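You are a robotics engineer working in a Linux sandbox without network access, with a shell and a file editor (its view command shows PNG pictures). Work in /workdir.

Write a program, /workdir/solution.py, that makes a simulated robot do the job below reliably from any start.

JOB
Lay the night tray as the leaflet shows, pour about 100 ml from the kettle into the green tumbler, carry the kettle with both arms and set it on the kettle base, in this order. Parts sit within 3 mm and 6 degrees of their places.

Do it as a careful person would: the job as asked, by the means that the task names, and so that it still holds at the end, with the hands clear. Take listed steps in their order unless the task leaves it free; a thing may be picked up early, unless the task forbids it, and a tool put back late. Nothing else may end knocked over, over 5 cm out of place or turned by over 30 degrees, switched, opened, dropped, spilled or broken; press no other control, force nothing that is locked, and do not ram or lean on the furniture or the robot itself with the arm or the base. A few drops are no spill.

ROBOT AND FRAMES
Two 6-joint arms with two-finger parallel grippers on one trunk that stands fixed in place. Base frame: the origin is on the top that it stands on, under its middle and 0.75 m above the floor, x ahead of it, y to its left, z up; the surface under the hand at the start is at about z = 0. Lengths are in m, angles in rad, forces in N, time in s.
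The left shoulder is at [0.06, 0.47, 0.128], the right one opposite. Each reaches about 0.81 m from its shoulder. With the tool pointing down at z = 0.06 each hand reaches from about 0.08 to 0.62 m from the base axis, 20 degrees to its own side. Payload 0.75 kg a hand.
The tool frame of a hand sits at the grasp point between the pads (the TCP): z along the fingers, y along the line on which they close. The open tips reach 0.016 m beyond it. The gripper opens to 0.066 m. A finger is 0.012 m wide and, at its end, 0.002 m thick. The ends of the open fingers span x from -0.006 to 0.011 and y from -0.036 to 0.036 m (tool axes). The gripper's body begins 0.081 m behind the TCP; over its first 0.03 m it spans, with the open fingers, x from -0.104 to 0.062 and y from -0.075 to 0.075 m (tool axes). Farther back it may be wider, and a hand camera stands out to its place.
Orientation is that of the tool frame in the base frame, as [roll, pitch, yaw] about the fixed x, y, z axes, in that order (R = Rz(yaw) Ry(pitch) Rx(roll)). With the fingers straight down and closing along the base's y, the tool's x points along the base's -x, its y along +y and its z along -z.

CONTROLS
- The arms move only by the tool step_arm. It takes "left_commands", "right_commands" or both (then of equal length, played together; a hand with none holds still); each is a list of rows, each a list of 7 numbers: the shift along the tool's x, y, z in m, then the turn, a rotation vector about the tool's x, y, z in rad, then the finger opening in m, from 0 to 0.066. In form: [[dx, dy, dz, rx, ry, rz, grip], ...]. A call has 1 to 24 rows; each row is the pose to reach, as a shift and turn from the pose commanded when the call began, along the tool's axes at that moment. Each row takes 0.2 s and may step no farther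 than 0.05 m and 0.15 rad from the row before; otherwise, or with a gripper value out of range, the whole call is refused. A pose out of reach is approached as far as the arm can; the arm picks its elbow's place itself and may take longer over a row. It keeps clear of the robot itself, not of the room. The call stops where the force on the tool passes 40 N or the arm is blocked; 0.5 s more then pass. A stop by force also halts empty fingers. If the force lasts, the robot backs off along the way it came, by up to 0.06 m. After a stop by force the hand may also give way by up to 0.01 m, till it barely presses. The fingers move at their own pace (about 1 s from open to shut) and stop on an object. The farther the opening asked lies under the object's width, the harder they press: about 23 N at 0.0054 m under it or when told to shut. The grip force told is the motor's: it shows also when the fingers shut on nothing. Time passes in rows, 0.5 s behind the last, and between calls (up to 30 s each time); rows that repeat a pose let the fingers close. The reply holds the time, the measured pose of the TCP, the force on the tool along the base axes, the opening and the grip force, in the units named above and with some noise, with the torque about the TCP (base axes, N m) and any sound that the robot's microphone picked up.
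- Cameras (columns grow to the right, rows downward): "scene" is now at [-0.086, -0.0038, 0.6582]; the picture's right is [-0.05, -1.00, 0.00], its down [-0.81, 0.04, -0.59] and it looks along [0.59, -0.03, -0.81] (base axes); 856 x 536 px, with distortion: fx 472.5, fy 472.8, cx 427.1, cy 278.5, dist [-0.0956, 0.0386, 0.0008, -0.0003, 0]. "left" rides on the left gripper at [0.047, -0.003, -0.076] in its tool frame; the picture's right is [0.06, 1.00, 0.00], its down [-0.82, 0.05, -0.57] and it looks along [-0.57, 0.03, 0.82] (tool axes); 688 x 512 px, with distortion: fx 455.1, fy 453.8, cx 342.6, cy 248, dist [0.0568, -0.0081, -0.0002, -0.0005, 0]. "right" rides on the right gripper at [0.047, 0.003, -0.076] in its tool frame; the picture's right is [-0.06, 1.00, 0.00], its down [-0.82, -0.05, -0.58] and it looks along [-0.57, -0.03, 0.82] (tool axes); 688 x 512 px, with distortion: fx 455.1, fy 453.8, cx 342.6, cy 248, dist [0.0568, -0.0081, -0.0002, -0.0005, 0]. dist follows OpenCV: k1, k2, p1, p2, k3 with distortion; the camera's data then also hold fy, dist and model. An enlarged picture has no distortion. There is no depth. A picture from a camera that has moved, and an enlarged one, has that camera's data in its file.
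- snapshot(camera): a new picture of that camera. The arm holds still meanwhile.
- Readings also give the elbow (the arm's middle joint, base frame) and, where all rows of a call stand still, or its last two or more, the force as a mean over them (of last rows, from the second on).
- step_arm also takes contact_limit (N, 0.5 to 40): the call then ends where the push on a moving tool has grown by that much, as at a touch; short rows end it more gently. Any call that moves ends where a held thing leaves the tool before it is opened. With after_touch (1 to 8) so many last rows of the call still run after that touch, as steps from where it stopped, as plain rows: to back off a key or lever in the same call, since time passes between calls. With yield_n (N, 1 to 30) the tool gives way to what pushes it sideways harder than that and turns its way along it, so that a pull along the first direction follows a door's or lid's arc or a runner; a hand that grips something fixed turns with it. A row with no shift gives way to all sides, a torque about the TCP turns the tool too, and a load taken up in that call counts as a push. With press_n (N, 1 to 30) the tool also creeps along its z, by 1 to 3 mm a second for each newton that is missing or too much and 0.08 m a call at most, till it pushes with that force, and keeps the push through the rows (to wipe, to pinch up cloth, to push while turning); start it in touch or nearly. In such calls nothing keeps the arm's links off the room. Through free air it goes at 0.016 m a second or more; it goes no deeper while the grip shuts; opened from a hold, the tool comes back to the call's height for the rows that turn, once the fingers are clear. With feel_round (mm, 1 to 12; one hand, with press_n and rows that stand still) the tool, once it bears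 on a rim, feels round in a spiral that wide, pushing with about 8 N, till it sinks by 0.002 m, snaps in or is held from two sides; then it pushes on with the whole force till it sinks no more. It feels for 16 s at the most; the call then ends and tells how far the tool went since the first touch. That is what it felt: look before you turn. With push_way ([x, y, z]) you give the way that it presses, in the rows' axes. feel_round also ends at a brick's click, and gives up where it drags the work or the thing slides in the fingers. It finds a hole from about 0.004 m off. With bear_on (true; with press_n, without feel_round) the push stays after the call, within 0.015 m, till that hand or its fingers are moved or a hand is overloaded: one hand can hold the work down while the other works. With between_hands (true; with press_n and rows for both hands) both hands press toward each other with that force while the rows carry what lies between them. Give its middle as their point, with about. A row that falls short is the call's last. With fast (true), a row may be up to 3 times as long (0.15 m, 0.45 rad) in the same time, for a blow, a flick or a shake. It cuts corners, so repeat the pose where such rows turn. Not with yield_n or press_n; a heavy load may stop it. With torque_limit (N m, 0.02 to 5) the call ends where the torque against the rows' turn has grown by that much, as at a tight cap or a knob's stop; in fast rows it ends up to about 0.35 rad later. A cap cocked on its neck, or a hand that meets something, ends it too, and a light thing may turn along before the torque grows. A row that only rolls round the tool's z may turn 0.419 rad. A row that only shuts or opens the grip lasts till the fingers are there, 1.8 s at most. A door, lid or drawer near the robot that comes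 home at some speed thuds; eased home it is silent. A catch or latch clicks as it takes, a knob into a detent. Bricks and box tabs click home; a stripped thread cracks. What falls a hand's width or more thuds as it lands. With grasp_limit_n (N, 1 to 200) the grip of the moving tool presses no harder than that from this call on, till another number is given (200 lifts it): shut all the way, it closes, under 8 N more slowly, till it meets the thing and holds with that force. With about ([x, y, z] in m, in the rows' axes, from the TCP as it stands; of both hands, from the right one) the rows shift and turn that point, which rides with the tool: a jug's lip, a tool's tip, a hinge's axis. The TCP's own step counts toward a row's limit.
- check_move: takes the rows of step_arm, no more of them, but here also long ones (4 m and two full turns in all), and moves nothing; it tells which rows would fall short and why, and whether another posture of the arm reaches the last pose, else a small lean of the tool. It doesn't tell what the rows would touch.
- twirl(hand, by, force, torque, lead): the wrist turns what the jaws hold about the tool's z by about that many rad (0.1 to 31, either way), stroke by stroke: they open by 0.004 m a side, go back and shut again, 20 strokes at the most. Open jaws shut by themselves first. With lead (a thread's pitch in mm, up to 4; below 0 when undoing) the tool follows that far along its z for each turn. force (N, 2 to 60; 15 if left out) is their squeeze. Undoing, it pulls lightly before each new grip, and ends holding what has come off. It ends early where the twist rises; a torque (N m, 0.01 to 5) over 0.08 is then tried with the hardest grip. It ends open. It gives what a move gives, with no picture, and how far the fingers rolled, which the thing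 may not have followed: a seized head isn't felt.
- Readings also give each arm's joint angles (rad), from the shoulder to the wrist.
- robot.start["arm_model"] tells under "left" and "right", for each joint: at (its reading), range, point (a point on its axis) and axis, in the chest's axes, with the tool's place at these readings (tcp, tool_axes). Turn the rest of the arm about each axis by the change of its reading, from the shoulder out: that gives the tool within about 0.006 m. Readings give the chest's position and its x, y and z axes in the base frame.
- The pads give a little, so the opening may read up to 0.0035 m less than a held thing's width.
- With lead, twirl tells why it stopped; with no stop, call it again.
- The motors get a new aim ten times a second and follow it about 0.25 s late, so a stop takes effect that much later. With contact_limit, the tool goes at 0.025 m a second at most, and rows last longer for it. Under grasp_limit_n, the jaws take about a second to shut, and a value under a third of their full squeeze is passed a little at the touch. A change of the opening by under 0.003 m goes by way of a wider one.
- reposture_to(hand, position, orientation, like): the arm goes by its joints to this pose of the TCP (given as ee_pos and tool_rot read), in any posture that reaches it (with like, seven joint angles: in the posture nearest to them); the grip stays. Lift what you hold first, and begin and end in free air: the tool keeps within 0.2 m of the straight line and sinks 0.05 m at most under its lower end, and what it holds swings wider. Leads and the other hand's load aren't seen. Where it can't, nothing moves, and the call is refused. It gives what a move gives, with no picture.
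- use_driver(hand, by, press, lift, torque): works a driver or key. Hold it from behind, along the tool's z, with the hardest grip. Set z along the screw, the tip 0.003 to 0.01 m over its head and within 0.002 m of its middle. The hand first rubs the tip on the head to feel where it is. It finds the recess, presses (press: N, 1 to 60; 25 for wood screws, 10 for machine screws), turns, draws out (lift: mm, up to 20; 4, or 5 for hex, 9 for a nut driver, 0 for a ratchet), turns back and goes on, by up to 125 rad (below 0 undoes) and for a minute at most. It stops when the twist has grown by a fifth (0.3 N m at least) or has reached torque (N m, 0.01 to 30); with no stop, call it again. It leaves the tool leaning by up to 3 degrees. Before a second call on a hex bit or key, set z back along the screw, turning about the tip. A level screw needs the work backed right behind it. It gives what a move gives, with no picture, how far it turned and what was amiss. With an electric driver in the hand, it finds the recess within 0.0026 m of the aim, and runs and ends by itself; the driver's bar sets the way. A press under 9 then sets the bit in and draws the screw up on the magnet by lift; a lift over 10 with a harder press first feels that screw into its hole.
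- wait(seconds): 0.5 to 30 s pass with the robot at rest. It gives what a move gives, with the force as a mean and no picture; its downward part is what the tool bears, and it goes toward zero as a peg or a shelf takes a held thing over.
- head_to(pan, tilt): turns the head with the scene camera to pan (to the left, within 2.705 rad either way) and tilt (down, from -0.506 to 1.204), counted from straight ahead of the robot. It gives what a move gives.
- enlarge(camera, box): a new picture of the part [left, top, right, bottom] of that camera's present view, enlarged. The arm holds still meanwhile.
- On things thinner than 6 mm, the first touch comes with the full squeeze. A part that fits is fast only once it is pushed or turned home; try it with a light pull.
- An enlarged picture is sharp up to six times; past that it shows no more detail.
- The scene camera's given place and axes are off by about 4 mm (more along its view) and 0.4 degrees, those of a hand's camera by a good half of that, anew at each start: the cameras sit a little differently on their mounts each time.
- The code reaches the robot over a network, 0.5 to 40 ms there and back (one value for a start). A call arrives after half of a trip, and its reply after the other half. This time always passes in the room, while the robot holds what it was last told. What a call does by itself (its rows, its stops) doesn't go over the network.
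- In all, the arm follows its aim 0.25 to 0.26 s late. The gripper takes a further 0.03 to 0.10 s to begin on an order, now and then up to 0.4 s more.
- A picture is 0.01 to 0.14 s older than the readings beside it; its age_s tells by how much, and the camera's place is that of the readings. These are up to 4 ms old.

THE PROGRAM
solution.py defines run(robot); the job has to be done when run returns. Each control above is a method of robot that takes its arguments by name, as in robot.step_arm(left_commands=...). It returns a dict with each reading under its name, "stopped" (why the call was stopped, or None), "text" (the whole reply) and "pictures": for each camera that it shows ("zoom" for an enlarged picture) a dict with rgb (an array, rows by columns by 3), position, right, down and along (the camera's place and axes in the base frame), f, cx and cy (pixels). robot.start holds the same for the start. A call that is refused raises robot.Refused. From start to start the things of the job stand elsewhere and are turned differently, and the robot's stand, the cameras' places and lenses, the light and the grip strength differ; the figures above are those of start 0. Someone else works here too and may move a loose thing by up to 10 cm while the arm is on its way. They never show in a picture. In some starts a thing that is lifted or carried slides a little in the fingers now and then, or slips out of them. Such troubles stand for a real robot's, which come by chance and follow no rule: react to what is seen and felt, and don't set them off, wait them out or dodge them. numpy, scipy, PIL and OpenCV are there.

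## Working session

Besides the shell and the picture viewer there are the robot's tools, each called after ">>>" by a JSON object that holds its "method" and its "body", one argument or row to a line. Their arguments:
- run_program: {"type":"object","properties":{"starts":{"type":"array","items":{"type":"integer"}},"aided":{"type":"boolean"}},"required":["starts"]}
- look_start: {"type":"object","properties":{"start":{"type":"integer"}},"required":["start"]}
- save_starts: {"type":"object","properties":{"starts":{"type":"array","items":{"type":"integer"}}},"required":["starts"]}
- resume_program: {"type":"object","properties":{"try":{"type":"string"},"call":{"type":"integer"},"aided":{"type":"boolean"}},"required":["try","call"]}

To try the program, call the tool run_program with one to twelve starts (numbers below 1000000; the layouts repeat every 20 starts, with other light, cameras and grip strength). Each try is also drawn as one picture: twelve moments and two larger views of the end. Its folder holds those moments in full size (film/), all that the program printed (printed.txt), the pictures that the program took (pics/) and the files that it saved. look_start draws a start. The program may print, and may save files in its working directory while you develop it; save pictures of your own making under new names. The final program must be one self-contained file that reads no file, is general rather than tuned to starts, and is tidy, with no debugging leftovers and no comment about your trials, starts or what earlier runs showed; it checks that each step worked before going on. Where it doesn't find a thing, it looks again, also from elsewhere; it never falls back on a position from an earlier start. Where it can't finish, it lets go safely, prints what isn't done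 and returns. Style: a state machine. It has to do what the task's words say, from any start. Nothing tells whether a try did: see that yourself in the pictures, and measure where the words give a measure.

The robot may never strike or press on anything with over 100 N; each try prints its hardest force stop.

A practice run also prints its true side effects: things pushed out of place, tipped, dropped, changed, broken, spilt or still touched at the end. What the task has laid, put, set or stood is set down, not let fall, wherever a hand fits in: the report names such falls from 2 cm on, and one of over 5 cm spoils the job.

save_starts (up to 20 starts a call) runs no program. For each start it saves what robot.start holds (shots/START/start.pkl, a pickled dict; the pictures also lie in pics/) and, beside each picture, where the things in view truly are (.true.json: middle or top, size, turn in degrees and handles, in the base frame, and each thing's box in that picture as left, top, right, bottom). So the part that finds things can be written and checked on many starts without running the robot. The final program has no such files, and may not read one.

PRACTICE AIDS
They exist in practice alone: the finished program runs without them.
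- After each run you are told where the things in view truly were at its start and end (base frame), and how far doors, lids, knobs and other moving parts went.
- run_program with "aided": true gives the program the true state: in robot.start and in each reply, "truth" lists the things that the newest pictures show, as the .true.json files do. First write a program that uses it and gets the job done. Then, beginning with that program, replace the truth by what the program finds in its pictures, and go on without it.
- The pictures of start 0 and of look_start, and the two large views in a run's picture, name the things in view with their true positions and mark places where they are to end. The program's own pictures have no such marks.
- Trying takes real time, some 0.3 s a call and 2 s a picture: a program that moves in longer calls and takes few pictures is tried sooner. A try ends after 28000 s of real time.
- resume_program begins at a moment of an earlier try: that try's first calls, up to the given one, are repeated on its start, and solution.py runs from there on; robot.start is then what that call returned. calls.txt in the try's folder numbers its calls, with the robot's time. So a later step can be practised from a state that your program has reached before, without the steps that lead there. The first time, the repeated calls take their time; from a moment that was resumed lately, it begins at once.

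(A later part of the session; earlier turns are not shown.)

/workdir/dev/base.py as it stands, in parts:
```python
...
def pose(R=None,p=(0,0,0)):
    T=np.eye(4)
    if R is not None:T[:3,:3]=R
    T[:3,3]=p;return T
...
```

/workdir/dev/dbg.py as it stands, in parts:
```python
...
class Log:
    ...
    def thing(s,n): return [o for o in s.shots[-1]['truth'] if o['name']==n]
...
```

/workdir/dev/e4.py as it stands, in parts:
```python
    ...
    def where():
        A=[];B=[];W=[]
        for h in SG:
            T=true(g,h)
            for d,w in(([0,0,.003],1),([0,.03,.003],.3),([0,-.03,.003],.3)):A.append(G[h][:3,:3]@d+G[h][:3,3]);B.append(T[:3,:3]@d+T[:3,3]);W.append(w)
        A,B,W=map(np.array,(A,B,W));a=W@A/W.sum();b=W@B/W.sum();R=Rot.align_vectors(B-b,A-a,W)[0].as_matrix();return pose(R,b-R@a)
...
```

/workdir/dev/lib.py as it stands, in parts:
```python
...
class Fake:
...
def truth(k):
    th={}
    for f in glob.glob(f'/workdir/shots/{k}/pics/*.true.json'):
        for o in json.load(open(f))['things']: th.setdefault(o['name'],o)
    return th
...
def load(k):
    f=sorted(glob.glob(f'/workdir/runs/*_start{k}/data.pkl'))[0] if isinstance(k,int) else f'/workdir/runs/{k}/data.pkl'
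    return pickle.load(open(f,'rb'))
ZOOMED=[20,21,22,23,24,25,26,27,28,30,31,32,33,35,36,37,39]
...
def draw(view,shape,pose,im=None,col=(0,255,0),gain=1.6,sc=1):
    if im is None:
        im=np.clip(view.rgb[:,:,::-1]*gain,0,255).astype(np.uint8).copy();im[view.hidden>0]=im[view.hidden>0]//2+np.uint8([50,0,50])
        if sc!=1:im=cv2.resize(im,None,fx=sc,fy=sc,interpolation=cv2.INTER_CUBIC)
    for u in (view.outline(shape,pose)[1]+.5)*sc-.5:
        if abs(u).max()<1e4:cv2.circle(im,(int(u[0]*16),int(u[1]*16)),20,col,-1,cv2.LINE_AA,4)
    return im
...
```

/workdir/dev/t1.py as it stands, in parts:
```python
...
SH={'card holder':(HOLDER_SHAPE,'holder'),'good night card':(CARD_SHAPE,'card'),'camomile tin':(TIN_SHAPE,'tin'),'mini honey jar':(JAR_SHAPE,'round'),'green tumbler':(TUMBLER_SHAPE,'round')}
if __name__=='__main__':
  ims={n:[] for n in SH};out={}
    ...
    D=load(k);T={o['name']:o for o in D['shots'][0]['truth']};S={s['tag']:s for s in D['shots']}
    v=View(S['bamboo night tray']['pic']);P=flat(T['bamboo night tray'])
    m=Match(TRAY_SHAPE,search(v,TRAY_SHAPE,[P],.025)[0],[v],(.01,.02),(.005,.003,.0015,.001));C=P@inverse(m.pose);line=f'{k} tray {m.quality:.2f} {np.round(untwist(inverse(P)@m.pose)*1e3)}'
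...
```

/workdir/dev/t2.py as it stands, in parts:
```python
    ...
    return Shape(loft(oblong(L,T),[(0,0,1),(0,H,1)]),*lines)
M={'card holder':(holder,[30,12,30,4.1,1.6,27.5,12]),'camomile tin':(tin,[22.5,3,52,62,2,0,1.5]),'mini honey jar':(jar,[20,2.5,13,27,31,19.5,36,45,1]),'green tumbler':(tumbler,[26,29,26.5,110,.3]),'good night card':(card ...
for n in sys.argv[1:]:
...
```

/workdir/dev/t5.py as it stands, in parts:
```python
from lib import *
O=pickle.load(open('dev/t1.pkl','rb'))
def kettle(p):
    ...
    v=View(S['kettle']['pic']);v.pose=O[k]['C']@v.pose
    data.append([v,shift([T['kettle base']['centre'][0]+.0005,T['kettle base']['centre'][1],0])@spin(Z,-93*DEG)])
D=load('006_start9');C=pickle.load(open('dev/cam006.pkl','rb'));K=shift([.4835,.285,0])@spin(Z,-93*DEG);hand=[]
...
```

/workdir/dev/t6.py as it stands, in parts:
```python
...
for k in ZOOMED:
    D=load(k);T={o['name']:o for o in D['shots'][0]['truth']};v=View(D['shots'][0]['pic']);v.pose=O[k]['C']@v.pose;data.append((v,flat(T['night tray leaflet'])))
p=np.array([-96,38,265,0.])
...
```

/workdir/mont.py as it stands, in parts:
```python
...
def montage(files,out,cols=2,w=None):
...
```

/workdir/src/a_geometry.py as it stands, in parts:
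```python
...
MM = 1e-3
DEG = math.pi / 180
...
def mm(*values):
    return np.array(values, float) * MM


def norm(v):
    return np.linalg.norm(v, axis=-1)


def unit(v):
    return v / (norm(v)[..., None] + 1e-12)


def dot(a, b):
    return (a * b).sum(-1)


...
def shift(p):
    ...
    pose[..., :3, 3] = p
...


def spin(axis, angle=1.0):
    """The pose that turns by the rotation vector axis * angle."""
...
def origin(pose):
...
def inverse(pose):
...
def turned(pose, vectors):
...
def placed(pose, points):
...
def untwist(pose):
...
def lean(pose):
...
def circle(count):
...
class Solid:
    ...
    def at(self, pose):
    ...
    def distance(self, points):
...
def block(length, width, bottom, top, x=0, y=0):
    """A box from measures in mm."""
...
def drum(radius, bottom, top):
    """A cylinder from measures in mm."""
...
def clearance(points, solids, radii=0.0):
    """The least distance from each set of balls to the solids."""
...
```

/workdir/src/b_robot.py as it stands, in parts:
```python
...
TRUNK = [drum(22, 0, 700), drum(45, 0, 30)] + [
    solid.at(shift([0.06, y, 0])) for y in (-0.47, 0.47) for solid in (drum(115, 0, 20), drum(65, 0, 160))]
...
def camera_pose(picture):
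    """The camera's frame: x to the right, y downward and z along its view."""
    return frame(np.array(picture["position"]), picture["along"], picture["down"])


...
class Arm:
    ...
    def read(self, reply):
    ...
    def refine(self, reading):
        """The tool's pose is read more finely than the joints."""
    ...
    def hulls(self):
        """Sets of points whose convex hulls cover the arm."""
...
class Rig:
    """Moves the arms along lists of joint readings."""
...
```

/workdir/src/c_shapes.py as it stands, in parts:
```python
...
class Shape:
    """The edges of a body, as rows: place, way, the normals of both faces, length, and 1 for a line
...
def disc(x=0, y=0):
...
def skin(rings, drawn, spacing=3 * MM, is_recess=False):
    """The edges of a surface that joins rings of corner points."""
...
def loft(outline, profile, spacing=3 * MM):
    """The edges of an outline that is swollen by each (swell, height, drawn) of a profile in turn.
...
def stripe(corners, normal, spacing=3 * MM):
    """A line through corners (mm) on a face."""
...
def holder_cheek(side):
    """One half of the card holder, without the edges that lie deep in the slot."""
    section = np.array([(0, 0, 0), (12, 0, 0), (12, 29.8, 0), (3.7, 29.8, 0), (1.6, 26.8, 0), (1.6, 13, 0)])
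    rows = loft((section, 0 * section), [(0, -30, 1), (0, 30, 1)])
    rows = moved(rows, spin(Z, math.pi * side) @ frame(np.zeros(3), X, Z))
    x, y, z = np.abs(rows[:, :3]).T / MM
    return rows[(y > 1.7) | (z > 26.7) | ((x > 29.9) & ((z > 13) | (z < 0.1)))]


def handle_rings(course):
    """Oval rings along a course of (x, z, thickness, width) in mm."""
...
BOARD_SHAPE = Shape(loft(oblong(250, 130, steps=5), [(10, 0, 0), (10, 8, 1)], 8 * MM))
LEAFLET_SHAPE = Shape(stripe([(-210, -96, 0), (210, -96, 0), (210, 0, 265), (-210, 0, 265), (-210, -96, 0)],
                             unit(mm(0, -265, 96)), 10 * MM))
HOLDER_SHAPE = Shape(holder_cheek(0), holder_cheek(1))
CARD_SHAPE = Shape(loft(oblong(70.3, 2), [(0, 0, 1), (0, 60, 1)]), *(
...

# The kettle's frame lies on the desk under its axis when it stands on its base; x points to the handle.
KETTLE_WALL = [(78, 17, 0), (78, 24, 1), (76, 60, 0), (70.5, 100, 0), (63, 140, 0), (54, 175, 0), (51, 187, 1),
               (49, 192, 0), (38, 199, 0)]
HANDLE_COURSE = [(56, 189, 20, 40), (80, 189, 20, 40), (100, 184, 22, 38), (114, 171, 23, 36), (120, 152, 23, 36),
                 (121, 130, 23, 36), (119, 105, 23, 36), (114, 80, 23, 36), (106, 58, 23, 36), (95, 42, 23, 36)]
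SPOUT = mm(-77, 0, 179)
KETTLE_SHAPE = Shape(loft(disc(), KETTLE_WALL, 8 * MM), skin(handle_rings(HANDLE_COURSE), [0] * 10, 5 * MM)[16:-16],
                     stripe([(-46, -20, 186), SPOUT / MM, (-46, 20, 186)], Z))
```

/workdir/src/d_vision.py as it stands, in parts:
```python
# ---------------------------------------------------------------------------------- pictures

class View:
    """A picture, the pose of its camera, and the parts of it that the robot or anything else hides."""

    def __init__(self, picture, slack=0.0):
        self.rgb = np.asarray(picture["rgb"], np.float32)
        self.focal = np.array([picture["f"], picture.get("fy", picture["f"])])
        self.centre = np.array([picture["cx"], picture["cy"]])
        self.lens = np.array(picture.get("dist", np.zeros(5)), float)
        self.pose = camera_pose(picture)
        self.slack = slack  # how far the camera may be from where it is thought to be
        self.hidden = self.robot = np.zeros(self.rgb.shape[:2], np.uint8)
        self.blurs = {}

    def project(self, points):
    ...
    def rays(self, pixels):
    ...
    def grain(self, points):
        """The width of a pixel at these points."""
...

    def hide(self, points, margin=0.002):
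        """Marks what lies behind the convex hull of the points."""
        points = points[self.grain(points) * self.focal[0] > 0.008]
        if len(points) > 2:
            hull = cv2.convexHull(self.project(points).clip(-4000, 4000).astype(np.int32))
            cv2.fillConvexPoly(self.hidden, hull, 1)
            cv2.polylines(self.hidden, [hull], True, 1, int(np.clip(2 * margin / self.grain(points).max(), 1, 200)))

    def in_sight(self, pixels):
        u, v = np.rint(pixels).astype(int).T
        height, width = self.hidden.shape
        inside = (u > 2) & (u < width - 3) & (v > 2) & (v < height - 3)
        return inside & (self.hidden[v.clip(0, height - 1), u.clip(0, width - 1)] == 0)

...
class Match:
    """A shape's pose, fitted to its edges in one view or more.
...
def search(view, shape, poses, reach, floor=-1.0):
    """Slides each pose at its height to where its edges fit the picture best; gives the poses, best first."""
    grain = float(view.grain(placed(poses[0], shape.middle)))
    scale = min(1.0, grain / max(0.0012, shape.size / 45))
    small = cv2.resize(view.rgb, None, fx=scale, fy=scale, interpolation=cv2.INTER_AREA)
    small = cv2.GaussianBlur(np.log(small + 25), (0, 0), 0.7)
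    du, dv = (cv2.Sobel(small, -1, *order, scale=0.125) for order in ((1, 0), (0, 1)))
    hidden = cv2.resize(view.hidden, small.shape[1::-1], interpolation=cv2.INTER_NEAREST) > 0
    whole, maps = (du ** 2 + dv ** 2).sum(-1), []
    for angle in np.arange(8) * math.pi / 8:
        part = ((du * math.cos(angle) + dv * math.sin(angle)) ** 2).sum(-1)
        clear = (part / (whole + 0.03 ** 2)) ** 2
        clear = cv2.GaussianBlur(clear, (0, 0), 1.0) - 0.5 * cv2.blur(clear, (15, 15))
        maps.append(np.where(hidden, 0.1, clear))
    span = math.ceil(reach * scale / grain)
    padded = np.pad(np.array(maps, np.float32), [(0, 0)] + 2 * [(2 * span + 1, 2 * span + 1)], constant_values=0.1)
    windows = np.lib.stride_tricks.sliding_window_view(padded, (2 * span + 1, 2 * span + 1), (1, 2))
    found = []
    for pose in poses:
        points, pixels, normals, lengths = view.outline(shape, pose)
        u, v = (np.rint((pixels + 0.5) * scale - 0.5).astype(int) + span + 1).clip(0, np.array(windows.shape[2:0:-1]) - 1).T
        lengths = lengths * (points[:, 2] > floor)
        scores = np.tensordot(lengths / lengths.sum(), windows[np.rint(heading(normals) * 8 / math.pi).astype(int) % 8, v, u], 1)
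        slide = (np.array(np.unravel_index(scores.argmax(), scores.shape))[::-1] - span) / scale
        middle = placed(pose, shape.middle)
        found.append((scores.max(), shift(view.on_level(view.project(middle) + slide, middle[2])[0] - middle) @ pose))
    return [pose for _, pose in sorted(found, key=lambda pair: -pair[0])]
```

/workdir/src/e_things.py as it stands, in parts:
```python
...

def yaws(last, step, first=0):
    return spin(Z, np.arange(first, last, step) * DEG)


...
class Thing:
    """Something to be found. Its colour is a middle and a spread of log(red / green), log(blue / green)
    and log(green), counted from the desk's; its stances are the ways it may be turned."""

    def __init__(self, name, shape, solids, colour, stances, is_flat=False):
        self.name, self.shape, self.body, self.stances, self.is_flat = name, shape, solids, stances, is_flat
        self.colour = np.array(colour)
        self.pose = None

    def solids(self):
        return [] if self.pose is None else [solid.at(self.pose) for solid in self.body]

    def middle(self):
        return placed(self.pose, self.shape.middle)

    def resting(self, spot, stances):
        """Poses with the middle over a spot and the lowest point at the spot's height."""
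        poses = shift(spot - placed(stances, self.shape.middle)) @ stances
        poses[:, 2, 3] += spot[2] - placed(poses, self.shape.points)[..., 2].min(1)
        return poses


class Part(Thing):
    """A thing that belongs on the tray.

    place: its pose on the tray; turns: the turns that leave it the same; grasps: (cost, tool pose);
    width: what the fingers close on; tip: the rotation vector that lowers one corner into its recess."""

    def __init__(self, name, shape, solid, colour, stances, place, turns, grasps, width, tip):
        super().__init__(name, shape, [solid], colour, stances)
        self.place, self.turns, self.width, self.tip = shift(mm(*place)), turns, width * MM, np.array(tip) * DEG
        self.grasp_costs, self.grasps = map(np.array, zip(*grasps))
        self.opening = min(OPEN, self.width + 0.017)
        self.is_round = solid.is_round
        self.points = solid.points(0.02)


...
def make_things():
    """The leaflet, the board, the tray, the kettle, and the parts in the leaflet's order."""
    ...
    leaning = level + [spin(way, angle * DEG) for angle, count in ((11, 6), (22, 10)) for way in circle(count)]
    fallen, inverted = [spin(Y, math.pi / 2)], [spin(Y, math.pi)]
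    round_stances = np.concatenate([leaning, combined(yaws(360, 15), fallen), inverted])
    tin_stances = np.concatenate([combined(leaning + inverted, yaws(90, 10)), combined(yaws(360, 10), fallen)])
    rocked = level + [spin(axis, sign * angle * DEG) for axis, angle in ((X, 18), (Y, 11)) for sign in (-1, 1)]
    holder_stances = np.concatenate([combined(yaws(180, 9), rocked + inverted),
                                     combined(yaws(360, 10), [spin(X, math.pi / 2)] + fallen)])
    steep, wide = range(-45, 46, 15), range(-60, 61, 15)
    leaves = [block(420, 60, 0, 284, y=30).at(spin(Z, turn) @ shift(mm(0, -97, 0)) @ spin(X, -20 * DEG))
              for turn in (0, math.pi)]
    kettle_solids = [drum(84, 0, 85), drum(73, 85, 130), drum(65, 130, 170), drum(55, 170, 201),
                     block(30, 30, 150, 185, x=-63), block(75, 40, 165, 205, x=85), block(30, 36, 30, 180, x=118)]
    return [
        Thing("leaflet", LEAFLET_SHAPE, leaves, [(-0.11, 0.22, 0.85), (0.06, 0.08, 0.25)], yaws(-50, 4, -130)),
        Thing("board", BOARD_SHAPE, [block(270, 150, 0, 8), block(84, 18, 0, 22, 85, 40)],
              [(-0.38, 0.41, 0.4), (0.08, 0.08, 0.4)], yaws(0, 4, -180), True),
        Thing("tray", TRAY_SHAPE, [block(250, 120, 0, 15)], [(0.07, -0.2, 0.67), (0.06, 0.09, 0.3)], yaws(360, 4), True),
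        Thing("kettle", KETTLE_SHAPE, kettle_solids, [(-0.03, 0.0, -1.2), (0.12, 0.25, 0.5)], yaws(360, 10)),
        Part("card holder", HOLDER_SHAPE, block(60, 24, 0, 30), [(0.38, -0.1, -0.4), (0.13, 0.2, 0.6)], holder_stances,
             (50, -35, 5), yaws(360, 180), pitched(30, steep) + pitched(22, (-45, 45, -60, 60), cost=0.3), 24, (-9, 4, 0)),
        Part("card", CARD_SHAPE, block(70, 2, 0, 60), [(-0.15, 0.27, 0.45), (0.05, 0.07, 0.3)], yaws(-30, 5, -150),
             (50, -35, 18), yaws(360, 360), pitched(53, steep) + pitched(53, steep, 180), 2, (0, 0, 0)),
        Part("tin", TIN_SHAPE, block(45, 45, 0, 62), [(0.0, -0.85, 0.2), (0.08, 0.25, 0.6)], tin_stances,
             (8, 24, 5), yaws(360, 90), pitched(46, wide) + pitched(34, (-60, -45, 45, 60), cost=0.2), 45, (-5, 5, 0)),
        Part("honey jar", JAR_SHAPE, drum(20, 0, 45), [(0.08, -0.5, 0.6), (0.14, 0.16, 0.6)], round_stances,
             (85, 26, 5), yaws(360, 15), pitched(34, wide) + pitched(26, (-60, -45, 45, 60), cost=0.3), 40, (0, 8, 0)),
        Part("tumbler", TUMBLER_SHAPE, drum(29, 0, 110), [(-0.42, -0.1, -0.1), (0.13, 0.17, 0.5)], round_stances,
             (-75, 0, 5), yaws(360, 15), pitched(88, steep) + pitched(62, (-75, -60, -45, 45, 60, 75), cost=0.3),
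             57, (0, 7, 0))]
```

```bash
cd /workdir && python - <<'E'
import re
s=open('src/c_shapes.py').read()
a=s.index('LEAFLET_SHAPE');b=s.index('HOLDER_SHAPE')
s=s[:a]+'''LEAFLET_SHAPE = Shape(stripe([(-210, -98, 0), (210, -98, 0), (210, 45, 265), (-210, 45, 265), (-210, -98, 0)],
                             unit(mm(0, -265, 143)), 10 * MM))
'''+s[b:]
a=s.index("# The kettle's frame")
s=s[:a]+'''# The kettle's frame lies on the desk under its axis when it stands on its base; x points to the handle.
KETTLE_WALL = [(78.5, 26, 0), (78.5, 26.5, 1), (78, 60, 0), (74.5, 100, 0), (66, 140, 0), (57, 175, 0), (54, 188, 0),
               (53, 189, 0)]
HANDLE_COURSE = [(60, 190, 23, 41), (82, 189.5, 23, 40), (100, 184, 24, 38), (112, 171, 24, 36), (118.3, 150, 23, 35),
                 (119.7, 127, 23, 34), (118, 100, 22, 33), (112.7, 78.5, 22, 33), (104.3, 60, 22, 32), (93, 47, 22, 31)]
SPOUT = mm(-77.5, 0, 179.5)


def kettle_shape():
    """The steel wall (not where the handle's black spine covers it), the lid, the handle and the spout."""
    wall = loft(disc(), KETTLE_WALL, 8 * MM)[48:]
    lid = loft(disc(), [(50, 189, 1), (50, 188, 0)], 8 * MM)[:48]
    return Shape(wall[(wall[:, 0] < 0.04) | (np.abs(wall[:, 2] - 0.107) > 0.078)], lid,
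                 skin(handle_rings(HANDLE_COURSE), [0] * 10, 5 * MM)[16:-16],
                 stripe([(-50, -21, 181), SPOUT / MM, (-50, 21, 181)], Z))


KETTLE_SHAPE = kettle_shape()
BASE_SHAPE = Shape(loft(disc(), [(82, 0, 0), (83, 4, 0), (83, 10, 0), (79, 15, 0)], 8 * MM))
'''
open('src/c_shapes.py','w').write(s)

s=open('src/e_things.py').read()
a=s.index('    leaves =');b=s.index('    kettle_solids')
s=s[:a]+'''    leaves = [block(420, 60, 0, 301, y=30).at(shift(mm(0, -98, 0)) @ spin(X, -28.4 * DEG)), block(420, 76, 0, 240, y=58)]
'''+s[b:]
s=s.replace("drum(73, 85, 130), drum(65, 130, 170), drum(55, 170, 201)","drum(76, 85, 130), drum(68, 130, 170), drum(58, 170, 201)")
open('src/e_things.py','w').write(s)

s=open('src/d_vision.py').read()
s=s.replace('''    def __init__(self, picture, slack=0.0):
''','''    def __init__(self, picture, arm=None):
''').replace('''        self.slack = slack  # how far the camera may be from where it is thought to be
''','''        self.arm = arm
        self.slack = 0.0  # how far the camera may be from where it is thought to be
''')
s=s.replace("lengths / lengths.sum(), windows","lengths / (lengths.sum() + 1e-9), windows")
open('src/d_vision.py','w').write(s)
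E
cat > src/f_eyes.py <<'E'

# ---------------------------------------------------------------------------------- looking

GOOD_FIT, SURE_FIT = 0.4, 0.6
DESK = np.array([(x, y, 0.0) for x in np.arange(-0.02, 0.66, 0.008) for y in np.arange(-0.6, 0.5, 0.008)])


class Eyes:
    """Takes pictures, and finds things in them."""

    def __init__(self, rig, things):
        self.rig, self.things = rig, things
        self.scene_error = np.eye(4)

    def look(self, arm=None, box=None):
        """A view from the head or from an arm's hand, or an enlarged part of it."""
        robot, camera = self.rig.robot, arm.side if arm else "scene"
        reply = robot.enlarge(camera=camera, box=box) if box else robot.snapshot(camera=camera)
        view = View(reply["pictures"]["zoom" if box else camera], arm)
        if arm:
            arm.refine(view.pose @ inverse(arm.mount))
            view.pose = arm.camera(arm.q)
        else:
            view.pose = view.pose @ self.scene_error
        for other in self.rig.arms:
            for points in other.hulls()[:2 if other is arm else None]:
                view.hide(points, 0.002 if other is arm else 0.004)
        return view

    def zoom(self, view, middle, radius):
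        size = np.array(view.hidden.shape[::-1])
        half = size * np.clip(radius / view.grain(middle) / size[1], 1 / 12, 1 / 2)
        centre = np.clip(view.project(middle), half, size - half)
        return self.look(view.arm, np.rint(np.r_[centre - half, centre + half]).astype(int).tolist())

    def others(self, thing):
        return [solid for other in self.things if other is not thing for solid in other.solids()]

    def clear_view(self, views, thing, pose):
        """Hides what stands before a thing at this pose; gives the height up to which it is sunk in something."""
        middle, others = placed(pose, thing.shape.middle), self.others(thing)
        for view in views:
            view.hidden, eye = view.robot.copy(), origin(view.pose)
            for solid in others:
                corners = solid.points()
                if corners[:, 2].max() > 0.025 and (thing.is_flat or norm(corners.mean(0) - eye) < norm(middle - eye)):
                    view.hide(corners)
        foot = origin(pose) + 0.006 * Z
        return max([-1.0] + [solid.points()[:, 2].max() + 0.001 for solid in others if solid.distance(foot) < 0])

    def match(self, thing, guesses, views, spread, reaches=(0.004, 0.003, 0.002, 0.001)):
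        """The best fit from any of the guesses."""
        floor = self.clear_view(views, thing, guesses[0])
        matches = [Match(thing.shape, guess, views, spread, reaches, floor) for guess in guesses]
        for match in matches:
            match.quality *= min(1.0, match.seen / (2 * thing.shape.size))
        return max(matches, key=lambda match: match.quality)

    def match_near(self, thing, view, spot, reach, tries=8):
        """The best fit of a thing that rests within reach of a spot."""
        poses = thing.resting(spot, thing.stances)
        floor = self.clear_view([view], thing, poses[0])
        guesses = search(view, thing.shape, poses, reach, floor)[:tries]
        if not isinstance(thing, Part):
            return self.match(thing, guesses, [view], thing.looseness, (0.012, 0.006, 0.003, 0.0015))
        found = self.match(thing, guesses, [view], ([0.005, 0.005, 0.002], 0.12))
        found.pose = self.come_to_rest(thing, found.pose, view)
        return found

    def come_to_rest(self, part, pose, view):
        """One view leaves the distance open: slides a part along the line of sight until something bears it."""
        ray = placed(pose, part.shape.middle) - origin(view.pose)
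        rises = np.arange(20) * MM - placed(pose, part.shape.points)[:, 2].min()
        poses = shift(np.outer(rises / ray[2], ray)) @ pose
        floors = [thing.solids()[0] for thing in self.things if thing.is_flat and thing.pose is not None]
        first = (clearance(placed(poses, part.shape.points), floors) > -0.002).argmax()
        return poses[first + 2 * (first > 0)]

    def confirm(self, thing, view):
        """The fit of a thing that still is where it was last seen, else None."""
        if thing.pose is None:
            return None
        found = self.match(thing, [thing.pose], [view], thing.looseness, (0.004, 0.002, 0.001))
        return found if found.quality > GOOD_FIT and thing.is_near(found.pose, thing.pose) else None

    def likeness(self, thing, view):
        """How much each pixel has a thing's colour (0 to 1)."""
        colours = np.log(cv2.GaussianBlur(view.rgb, (0, 0), 0.8) + 4)
        colours[..., ::2] -= colours[..., 1:2]
        colours = colours[..., [0, 2, 1]]
        view.hidden = view.robot
        desk = view.project(DESK[(np.abs(DESK[:, :2] - [0.32, 0]) < [0.22, 0.4]).all(1)])
        u, v = np.rint(desk[view.in_sight(desk)]).astype(int).T
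        middle, spread = thing.colour
        return np.exp(-0.5 * norm((colours - np.median(colours[v, u], 0) - middle) / spread) ** 2) * (view.robot == 0)

    def likely_spots(self, thing, view, alike, count=5):
        """The spots on the desk where a thing's colour shows most."""
        alike = cv2.GaussianBlur(alike, (0, 0), 0.3 * thing.shape.size * view.focal[0] / origin(view.pose)[2])
        spots = DESK + thing.shape.middle[2] * Z
        pixels = view.project(spots)
        u, v = np.rint(pixels).astype(int).clip(0, np.array(alike.shape[::-1]) - 1).T
        scores = alike[v, u] * view.in_sight(pixels)
        for solid in self.others(thing) + TRUNK:
            scores *= (solid.distance(spots) > 0) * np.where(solid.distance(DESK + 0.012 * Z) < 0.004, 0.3, 1)
        found = []
        while len(found) < count and scores.max() > 0.02:
            found.append(DESK[scores.argmax()])
            scores[norm(DESK - found[-1]) < thing.shape.size] = 0
        return found

    def candidates(self, thing, view):
        """Places where the view seems to show a thing, the likeliest first."""
        alike, ranked = self.likeness(thing, view), []
        for spot in self.likely_spots(thing, view, alike):
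            guess = self.match_near(thing, view, spot + thing.lift, 0.6 * thing.shape.size, 4)
            inside = view.cover(placed(guess.pose, thing.shape.points)) > 0
            ranked.append((guess.quality * (0.1 + (alike * inside).sum() / (inside.sum() + 1)), guess.pose))
        return [placed(pose, thing.shape.middle) for _, pose in sorted(ranked, key=lambda pair: -pair[0])[:3]]

    def find(self, thing, view):
        """Measures a thing in enlarged pictures: first where it was, then wherever the view seems to show it."""
        radius, fits = thing.shape.size + 0.025, []
        if thing.pose is not None:
            found = self.confirm(thing, self.zoom(view, thing.middle(), radius))
            if found:
                thing.pose = found.pose
                return True
        thing.pose = None
        for middle in self.candidates(thing, view):
            fits.append(self.match_near(thing, self.zoom(view, middle, radius), middle * [1, 1, 0] + thing.lift, 0.025))
            if fits[-1].quality > SURE_FIT:
                break
        fits = [found for found in fits if found.quality > GOOD_FIT]
        if fits:
            thing.pose = max(fits, key=lambda found: found.quality).pose
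        return bool(fits)
E
python - <<'E'
s=open('/workdir/src/d_vision.py').read()
a=s.index('    def hide(');b=s.index('    def in_sight')
s=s[:a]+'''    def cover(self, points, margin=0.0, mask=None):
        """Marks in a mask what lies behind the convex hull of the points."""
        mask = np.zeros_like(self.robot) if mask is None else mask
        points = points[self.grain(points) * self.focal[0] > 0.008]
        if len(points) > 2:
            hull = cv2.convexHull(self.project(points).clip(-4000, 4000).astype(np.int32))
            cv2.fillConvexPoly(mask, hull, 1)
            cv2.polylines(mask, [hull], True, 1, int(np.clip(2 * margin / self.grain(points).max(), 1, 200)))
        return mask

    def hide(self, points, margin=0.002):
        self.cover(points, margin, self.hidden)

'''+s[b:]
open('/workdir/src/d_vision.py','w').write(s)
s=open('/workdir/src/e_things.py').read()
s=s.replace('''its stances are the ways it may be turned."""

''','''its stances are the ways it may be turned."""

    looseness = ([0.006, 0.006, 0.001], [0.002, 0.002, 0.06])  # how far a fit may move and turn it
    lift = np.zeros(3)  # what it may stand on

''')
s=s.replace('''    def resting(self''','''    @staticmethod
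    def is_near(pose, other):
        way = untwist(inverse(other) @ pose)
        return norm(way[:3]) < 0.0027 and norm(way[3:]) < 5.5 * DEG

    def resting(self''')
s=s.replace('''into its recess."""

''','''into its recess."""

    looseness = ([0.004, 0.004, 0.0005], 0.05)
    lift = 0.004 * Z

''')
s=s.replace("def yaws(last","RACK = shift(mm(85, 40, 8))\n\n\ndef yaws(last")
open('/workdir/src/e_things.py','w').write(s)
E
cat > dev/t3.py <<'E'
from lib import *
NAMES={'leaflet':'night tray leaflet','board':'night board','tray':'bamboo night tray','kettle':'kettle','card holder':'card holder','card':'good night card','tin':'camomile tin','honey jar':'mini honey jar','tumbler':'green tumbler'}
def fakezoom(p,box):
    k=856/(box[2]-box[0]);z=dict(position=p['position'],right=p['right'],down=p['down'],along=p['along'],f=p['f']*k,cx=(p['cx']-box[0])*k,cy=(p['cy']-box[1])*k,rgb=np.zeros((537,856,3)))
    w=View(z);u=np.stack(np.meshgrid(np.arange(856),np.arange(537)),-1).reshape(-1,2);uv=View(p).project(origin(w.pose)+w.rays(u)).reshape(537,856,2).astype(np.float32)
    z['rgb']=cv2.remap(p['rgb'],uv[...,0],uv[...,1],cv2.INTER_LANCZOS4);return z
class Replay:
    def __init__(s,k):
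        s.D=load(k);s.start=dict(s.D['shots'][0]['r'],pictures=Fake(k%20).start['pictures']);s.n=0
    def snapshot(s,camera):return dict(pictures={'scene':s.D['shots'][0]['pic']})
    def enlarge(s,camera,box):
        s.n+=1;p=s.D['shots'][0]['pic'];v=View(p);ray=v.rays([(box[0]+box[2])/2,(box[1]+box[3])/2])[0];P=origin(v.pose)+ray*.7
        for z in s.D['shots'][1:]:
            w=View(z['pic'])
            if norm(w.project(P)-[428,268])<130 and abs(np.log(w.focal[0]/(p['f']*856/(box[2]-box[0]))))<.7:return dict(pictures={'zoom':z['pic']})
        return dict(pictures={'zoom':fakezoom(p,box)})
if __name__=='__main__':
  ims=[];out={};O=pickle.load(open('dev/t1.pkl','rb'))
  last={};mn=Eyes.match
  def spy(s,t,*a,**k):m=mn(s,t,*a,**k);last['m']=m;return m
  Eyes.match=spy
  for k in ([int(a) for a in sys.argv[1:]] or ZOOMED):
    r=Replay(k);rig=Rig(r);things=make_things();eyes=Eyes(rig,things);c=camera_pose(r.D['shots'][0]['pic']);eyes.scene_error=inverse(c)@O[k]['C']@c
    v=eyes.look();T=dict(truth(k%20));T.update({o['name']:o for o in r.D['shots'][0]['truth']});line=str(k);im=None;t0=time.time()
    for t in things:
        if t.name=='card':t.pose=things[1].pose@RACK
        r.n=0;ok=eyes.find(t,v);o=T.get(NAMES[t.name] if t.name!='kettle' else 'kettle base');q=last['m'].quality
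        if ok:
            im=draw(v,t.shape,t.pose,im);e=norm(((t.middle() if isinstance(t,Part) else origin(t.pose))-o['centre'])[:3 if isinstance(t,Part) else 2])*1e3 if o else -1
            line+=f"|{t.name[:3]} {r.n if r.n>1 else ''} q{q*100:.0f} e{e:.0f}"+(f" t{lean(t.pose)/DEG:.0f}" if lean(t.pose)>.05 else '')+('' if eyes.confirm(t,v) else '?')
        else:line+=f'|{t.name} LOST {q:.2f}'
    print(line,round(time.time()-t0));ims.append(im[80:,100:]);out[k]={t.name:t.pose for t in things}
  if len(sys.argv)==1:pickle.dump(out,open('dev/t3.pkl','wb'))
  montage(ims[:4],'v/a.png',2,None)
E
python dev/t3.py
```

```text
20|lea  q77 e3|boa  q73 e1|tra  q82 e0|kettle LOST 0.28|car  q82 e1|car  q85 e2|tin  q82 e1|hon  q75 e1|tum  q75 e1 12
21|lea  q77 e2|boa  q71 e0|tra  q84 e0|kettle LOST 0.28|car  q80 e2|car  q81 e1|tin LOST 0.25|hon  q77 e2|tum 3 q33 e2 t89 10
22|lea  q86 e1|boa 3 q33 e1|tra  q84 e0|kettle LOST 0.22|car  q83 e1|car  q81 e1|tin  q71 e1 t11|hon  q76 e1|tum  q77 e1 11
23|lea  q84 e1|boa 3 q43 e1|tra  q84 e0|kettle LOST 0.26|car  q80 e3|car  q79 e2|tin  q73 e1|hon  q68 e2 t14|tum  q78 e1 12
24|lea  q75 e1|boa  q78 e0|tra  q81 e0|kettle LOST 0.20|car  q80 e1|car  q79 e1|tin  q63 e2 t9|hon  q74 e0|tum  q72 e1 12
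25|lea  q79 e2|boa  q65 e1|tra  q85 e0|kettle LOST 0.27|car  q83 e1|car  q74 e2?|tin  q76 e1|hon  q75 e2|tum  q81 e1 13
26|lea  q80 e2|boa  q61 e0|tra  q83 e0|kettle LOST 0.21|car  q79 e1|car  q83 e1|tin  q75 e1|hon  q77 e1|tum  q84 e0 14
27|lea  q74 e2|boa  q68 e2|tra  q82 e0|kettle LOST 0.22|car  q82 e3|car  q83 e2|tin  q80 e2|hon  q76 e3 t10|tum  q80 e1 t10 17
28|lea  q76 e2|boa  q71 e1|tra  q84 e0|kettle LOST 0.26|car  q80 e3|car  q83 e2|tin  q76 e2|hon  q77 e1|tum 3 q0 e34 t23? 18
30|lea  q81 e5|boa  q69 e-1|tra  q83 e0|kettle LOST 0.21|car  q76 e3 t23|car  q73 e3?|tin  q83 e2|hon  q78 e1|tum  q84 e3 15
31|lea  q83 e4|boa  q60 e2|tra  q80 e0|kettle LOST 0.17|car  q78 e1 t10|car  q81 e2|tin  q79 e1|hon  q72 e1|tum 2 q61 e4 t92? 13
32|lea  q85 e2|boa  q66 e1|tra  q79 e0|kettle LOST 0.23|car  q82 e1|car  q80 e1|tin  q70 e1|hon  q77 e1|tum  q80 e0 15
33|lea  q84 e3|boa  q64 e2|tra  q85 e0|kettle LOST 0.22|car  q79 e2 t10|car  q80 e4?|tin  q83 e1|hon  q77 e4|tum 3 q18 e3 t88? 13
35|lea  q81 e2|boa 3 q39 e1|tra  q85 e0|kettle LOST 0.16|car  q76 e2 t4?|car  q80 e1|tin  q76 e0 t14|hon  q72 e0|tum  q76 e0 13
36|lea  q84 e6|boa 3 q40 e3|tra  q83 e0|kettle LOST 0.27|car  q84 e1|car  q73 e4|tin  q63 e2 t14|hon  q76 e2|tum  q69 e1 13
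37|lea  q73 e2|boa  q77 e-1|tra  q79 e0|kettle LOST 0.21|car  q81 e1|car  q82 e1|tin  q80 e0|hon  q70 e454 t89|tum  q76 e1 14
39|lea  q78 e1|boa  q70 e-1|tra  q82 e0|kettle LOST 0.26|car  q78 e2|car  q81 e1|tin 3 q39 e2 t88|hon  q77 e1|tum  q81 e0 12
```

```bash
cd /workdir && python - <<'E'
s=open('src/e_things.py').read()
s=s.replace('''    lift = np.zeros(3)  # what it may stand on

''','''
''').replace('''    lift = 0.004 * Z
''','')
s=s.replace('''        """Poses with the middle over a spot and the lowest point at the spot's height."""
        poses = shift(spot - placed(stances, self.shape.middle)) @ stances
        poses[:, 2, 3] += spot[2] - placed(poses, self.shape.points)[..., 2].min(1)
''','''        """Poses with the middle over a spot and the lowest point at the spot's height."""
        poses = shift(spot - placed(stances, self.shape.middle)) @ stances
        poses[:, 2, 3] += spot[2] - placed(poses, self.points)[..., 2].min(1)
''').replace('''        self.pose = None
''','''        self.points = np.vstack([solid.points(0.02) for solid in solids])
        self.pose = None
''').replace('''        self.points = solid.points(0.02)
''','')
open('src/e_things.py','w').write(s)
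s=open('src/f_eyes.py').read()
s=s.replace('spot + thing.lift','spot').replace('middle * [1, 1, 0] + thing.lift','middle * [1, 1, 0]')
s=s.replace("poses = thing.resting(spot, thing.stances)","poses = thing.resting(spot + 0.004 * Z * isinstance(thing, Part), thing.stances)")
open('src/f_eyes.py','w').write(s)
E
python dev/t3.py 21 28 37 39
```

```text
21|lea 3 q56 e32|boa  q71 e0|tra  q84 e0|ket 3 q28 e1|car  q80 e2|car  q81 e1|tin  q47 e148|honey jar LOST 0.00|tum 3 q33 e2 t88 12
28|lea 3 q65 e105|boa  q71 e1|tra  q84 e0|ket 3 q28 e2|car  q80 e3|car  q83 e2|tin  q76 e2|hon  q78 e1|tum 3 q35 e3 t91? 13
37|lea  q67 e2|boa  q77 e-1|tra  q79 e0|ket 3 q23 e3|car  q81 e1|car  q82 e1|tin  q80 e0|hon 3 q60 e430 t89?|tum  q76 e1 14
39|lea  q73 e2|boa  q70 e-1|tra  q82 e0|ket 3 q25 e1|car  q78 e2|car  q81 e1|tin 3 q44 e2 t88|hon  q77 e1|tum  q81 e0 15
```

View /workdir/v/a.png

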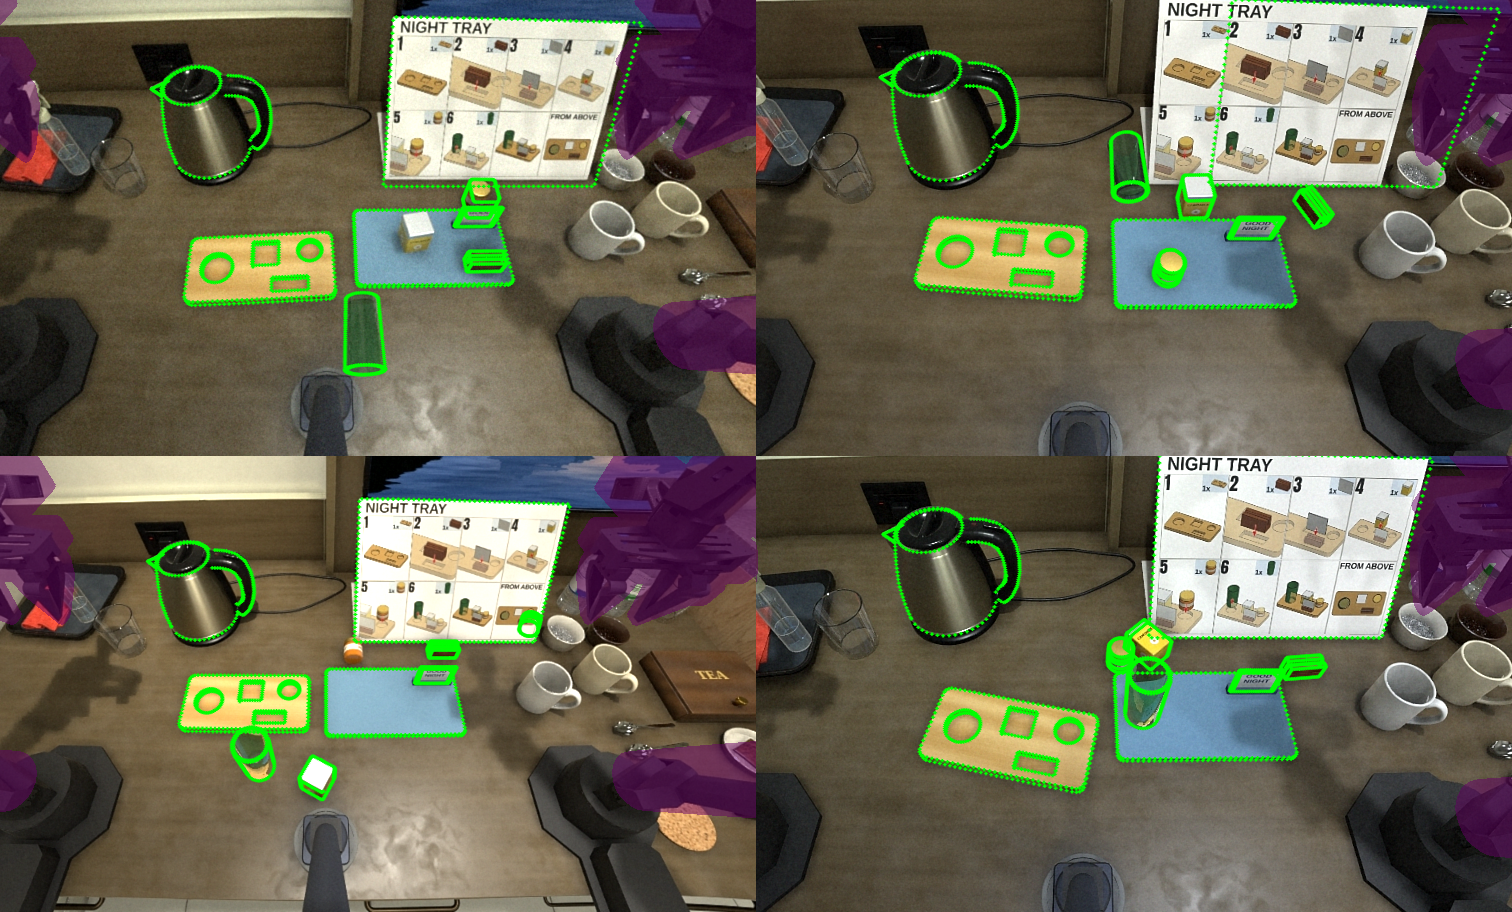

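```bash
cd /workdir && cat > dev/t7.py <<'E'
from lib import *
O=pickle.load(open('dev/t1.pkl','rb'))
def ring(r,z):return np.c_[circle(16)*r*MM+z*MM*Z,circle(16)]
def cap(r,z,s=1):return np.c_[circle(8)*r*MM+z*MM*Z,np.tile(s*Z,(8,1))]
def sq(z):return np.array([[*(turned(R,mm(22.5,y,z))),*turned(R,X)] for R in yaws(360,90) for y in(-16,16)])
F={'camomile tin':dict(top=cap(12,62),lidside=sq(57),body=np.vstack([sq(10),sq(25),sq(42)]),bottom=cap(12,0,-1)),'mini honey jar':dict(top=cap(10,45),lidside=ring(20,40),neck=ring(20,31),label=ring(20,20),low=ring(20,7),bottom=cap(10,0,-1)),
'card holder':dict(top=np.array([[x*MM,y*MM,.03,0,0,1] for x in(-20,0,20) for y in(-8,8)]),side=np.array([[x*MM,y*MM,.015,0,y/12,0] for x in(-20,0,20) for y in(-12,12)])),'green tumbler':dict(low=ring(27,25),up=ring(28,80),top=cap(14,110))}
R={}
for k in ZOOMED:
    D=load(k);v=View(D['shots'][0]['pic']);v.pose=O[k]['C']@v.pose;c=np.log(cv2.GaussianBlur(v.rgb,(0,0),.8)+4);c[...,::2]-=c[...,1:2];c=c[...,[0,2,1]]
    u,w=np.rint(v.project(DESK[(np.abs(DESK[:,:2]-[.32,0])<[.22,.4]).all(1)])).astype(int).T;c-=np.median(c[w.clip(0,535),u.clip(0,855)],0)
    for n in F:
        P=O[k][n]
        for f,a in F[n].items():
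            p=placed(P,a[:,:3]);ok=dot(unit(origin(v.pose)-p),turned(P,a[:,3:]))>.25
            if ok.any():u,w=np.rint(v.project(p[ok])).astype(int).T;R.setdefault((n,f),[]).append(np.median(c[w,u],0))
for k,a in R.items():a=np.array(a);print(k,len(a),np.percentile(a,[0,15,50,85,100],0).T.round(2).tolist())
E
python dev/t7.py
```

```text
('camomile tin', 'top') 16 [[-0.16, -0.14, -0.13, -0.12, -0.1], [0.21, 0.21, 0.25, 0.28, 0.3], [0.68, 0.85, 0.93, 1.02, 1.37]]
('camomile tin', 'lidside') 16 [[-0.23, -0.21, -0.08, -0.02, 0.02], [-0.23, -0.05, 0.13, 0.26, 0.26], [-0.1, 0.05, 0.27, 0.37, 0.67]]
('camomile tin', 'body') 15 [[-0.09, -0.01, 0.02, 0.05, 0.08], [-0.95, -0.84, -0.69, -0.54, -0.13], [-0.17, -0.01, 0.15, 0.29, 0.35]]
('mini honey jar', 'top') 16 [[-0.05, 0.01, 0.03, 0.04, 0.06], [-0.48, -0.43, -0.39, -0.36, -0.24], [0.27, 0.44, 0.67, 0.88, 1.35]]
('mini honey jar', 'lidside') 16 [[0.02, 0.06, 0.13, 0.26, 0.29], [-1.14, -0.91, -0.52, -0.39, -0.34], [-0.45, -0.22, -0.12, -0.01, 0.31]]
('mini honey jar', 'neck') 16 [[0.08, 0.12, 0.19, 0.25, 0.28], [-0.57, -0.42, -0.28, -0.08, -0.02], [-0.3, -0.19, -0.01, 0.06, 0.39]]
('mini honey jar', 'label') 16 [[-0.11, -0.08, -0.04, 0.02, 0.06], [-0.02, 0.06, 0.12, 0.16, 0.21], [-0.28, -0.02, 0.18, 0.28, 0.81]]
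('mini honey jar', 'low') 16 [[-0.07, -0.01, 0.2, 0.3, 0.35], [-0.76, -0.59, -0.19, 0.16, 0.24], [-0.59, -0.56, -0.39, -0.09, 0.29]]
('card holder', 'top') 17 [[0.15, 0.22, 0.27, 0.29, 0.33], [-0.16, -0.08, -0.02, 0.05, 0.12], [-0.33, -0.08, -0.02, 0.08, 0.22]]
('green tumbler', 'low') 15 [[-0.47, -0.44, -0.27, -0.04, 0.07], [-0.25, -0.17, -0.07, -0.01, 0.41], [-0.28, -0.15, 0.03, 0.44, 0.63]]
('green tumbler', 'up') 15 [[-0.62, -0.57, -0.42, -0.25, -0.16], [-0.32, -0.25, -0.17, -0.1, -0.03], [-0.25, -0.15, -0.04, 0.18, 0.25]]
('green tumbler', 'top') 14 [[-0.41, -0.37, -0.34, -0.3, -0.27], [-0.27, -0.21, -0.18, -0.09, 0.04], [-0.32, -0.2, -0.07, 0.05, 0.31]]
('card holder', 'side') 12 [[0.09, 0.24, 0.36, 0.41, 0.48], [-0.34, -0.33, -0.2, -0.0, 0.21], [-1.17, -1.07, -0.83, -0.7, -0.58]]
('mini honey jar', 'bottom') 1 [[0.34, 0.34, 0.34, 0.34, 0.34], [-0.75, -0.75, -0.75, -0.75, -0.75], [-0.36, -0.36, -0.36, -0.36, -0.36]]
('camomile tin', 'bottom') 1 [[0.02, 0.02, 0.02, 0.02, 0.02], [-0.67, -0.67, -0.67, -0.67, -0.67], [0.17, 0.17, 0.17, 0.17, 0.17]]
```

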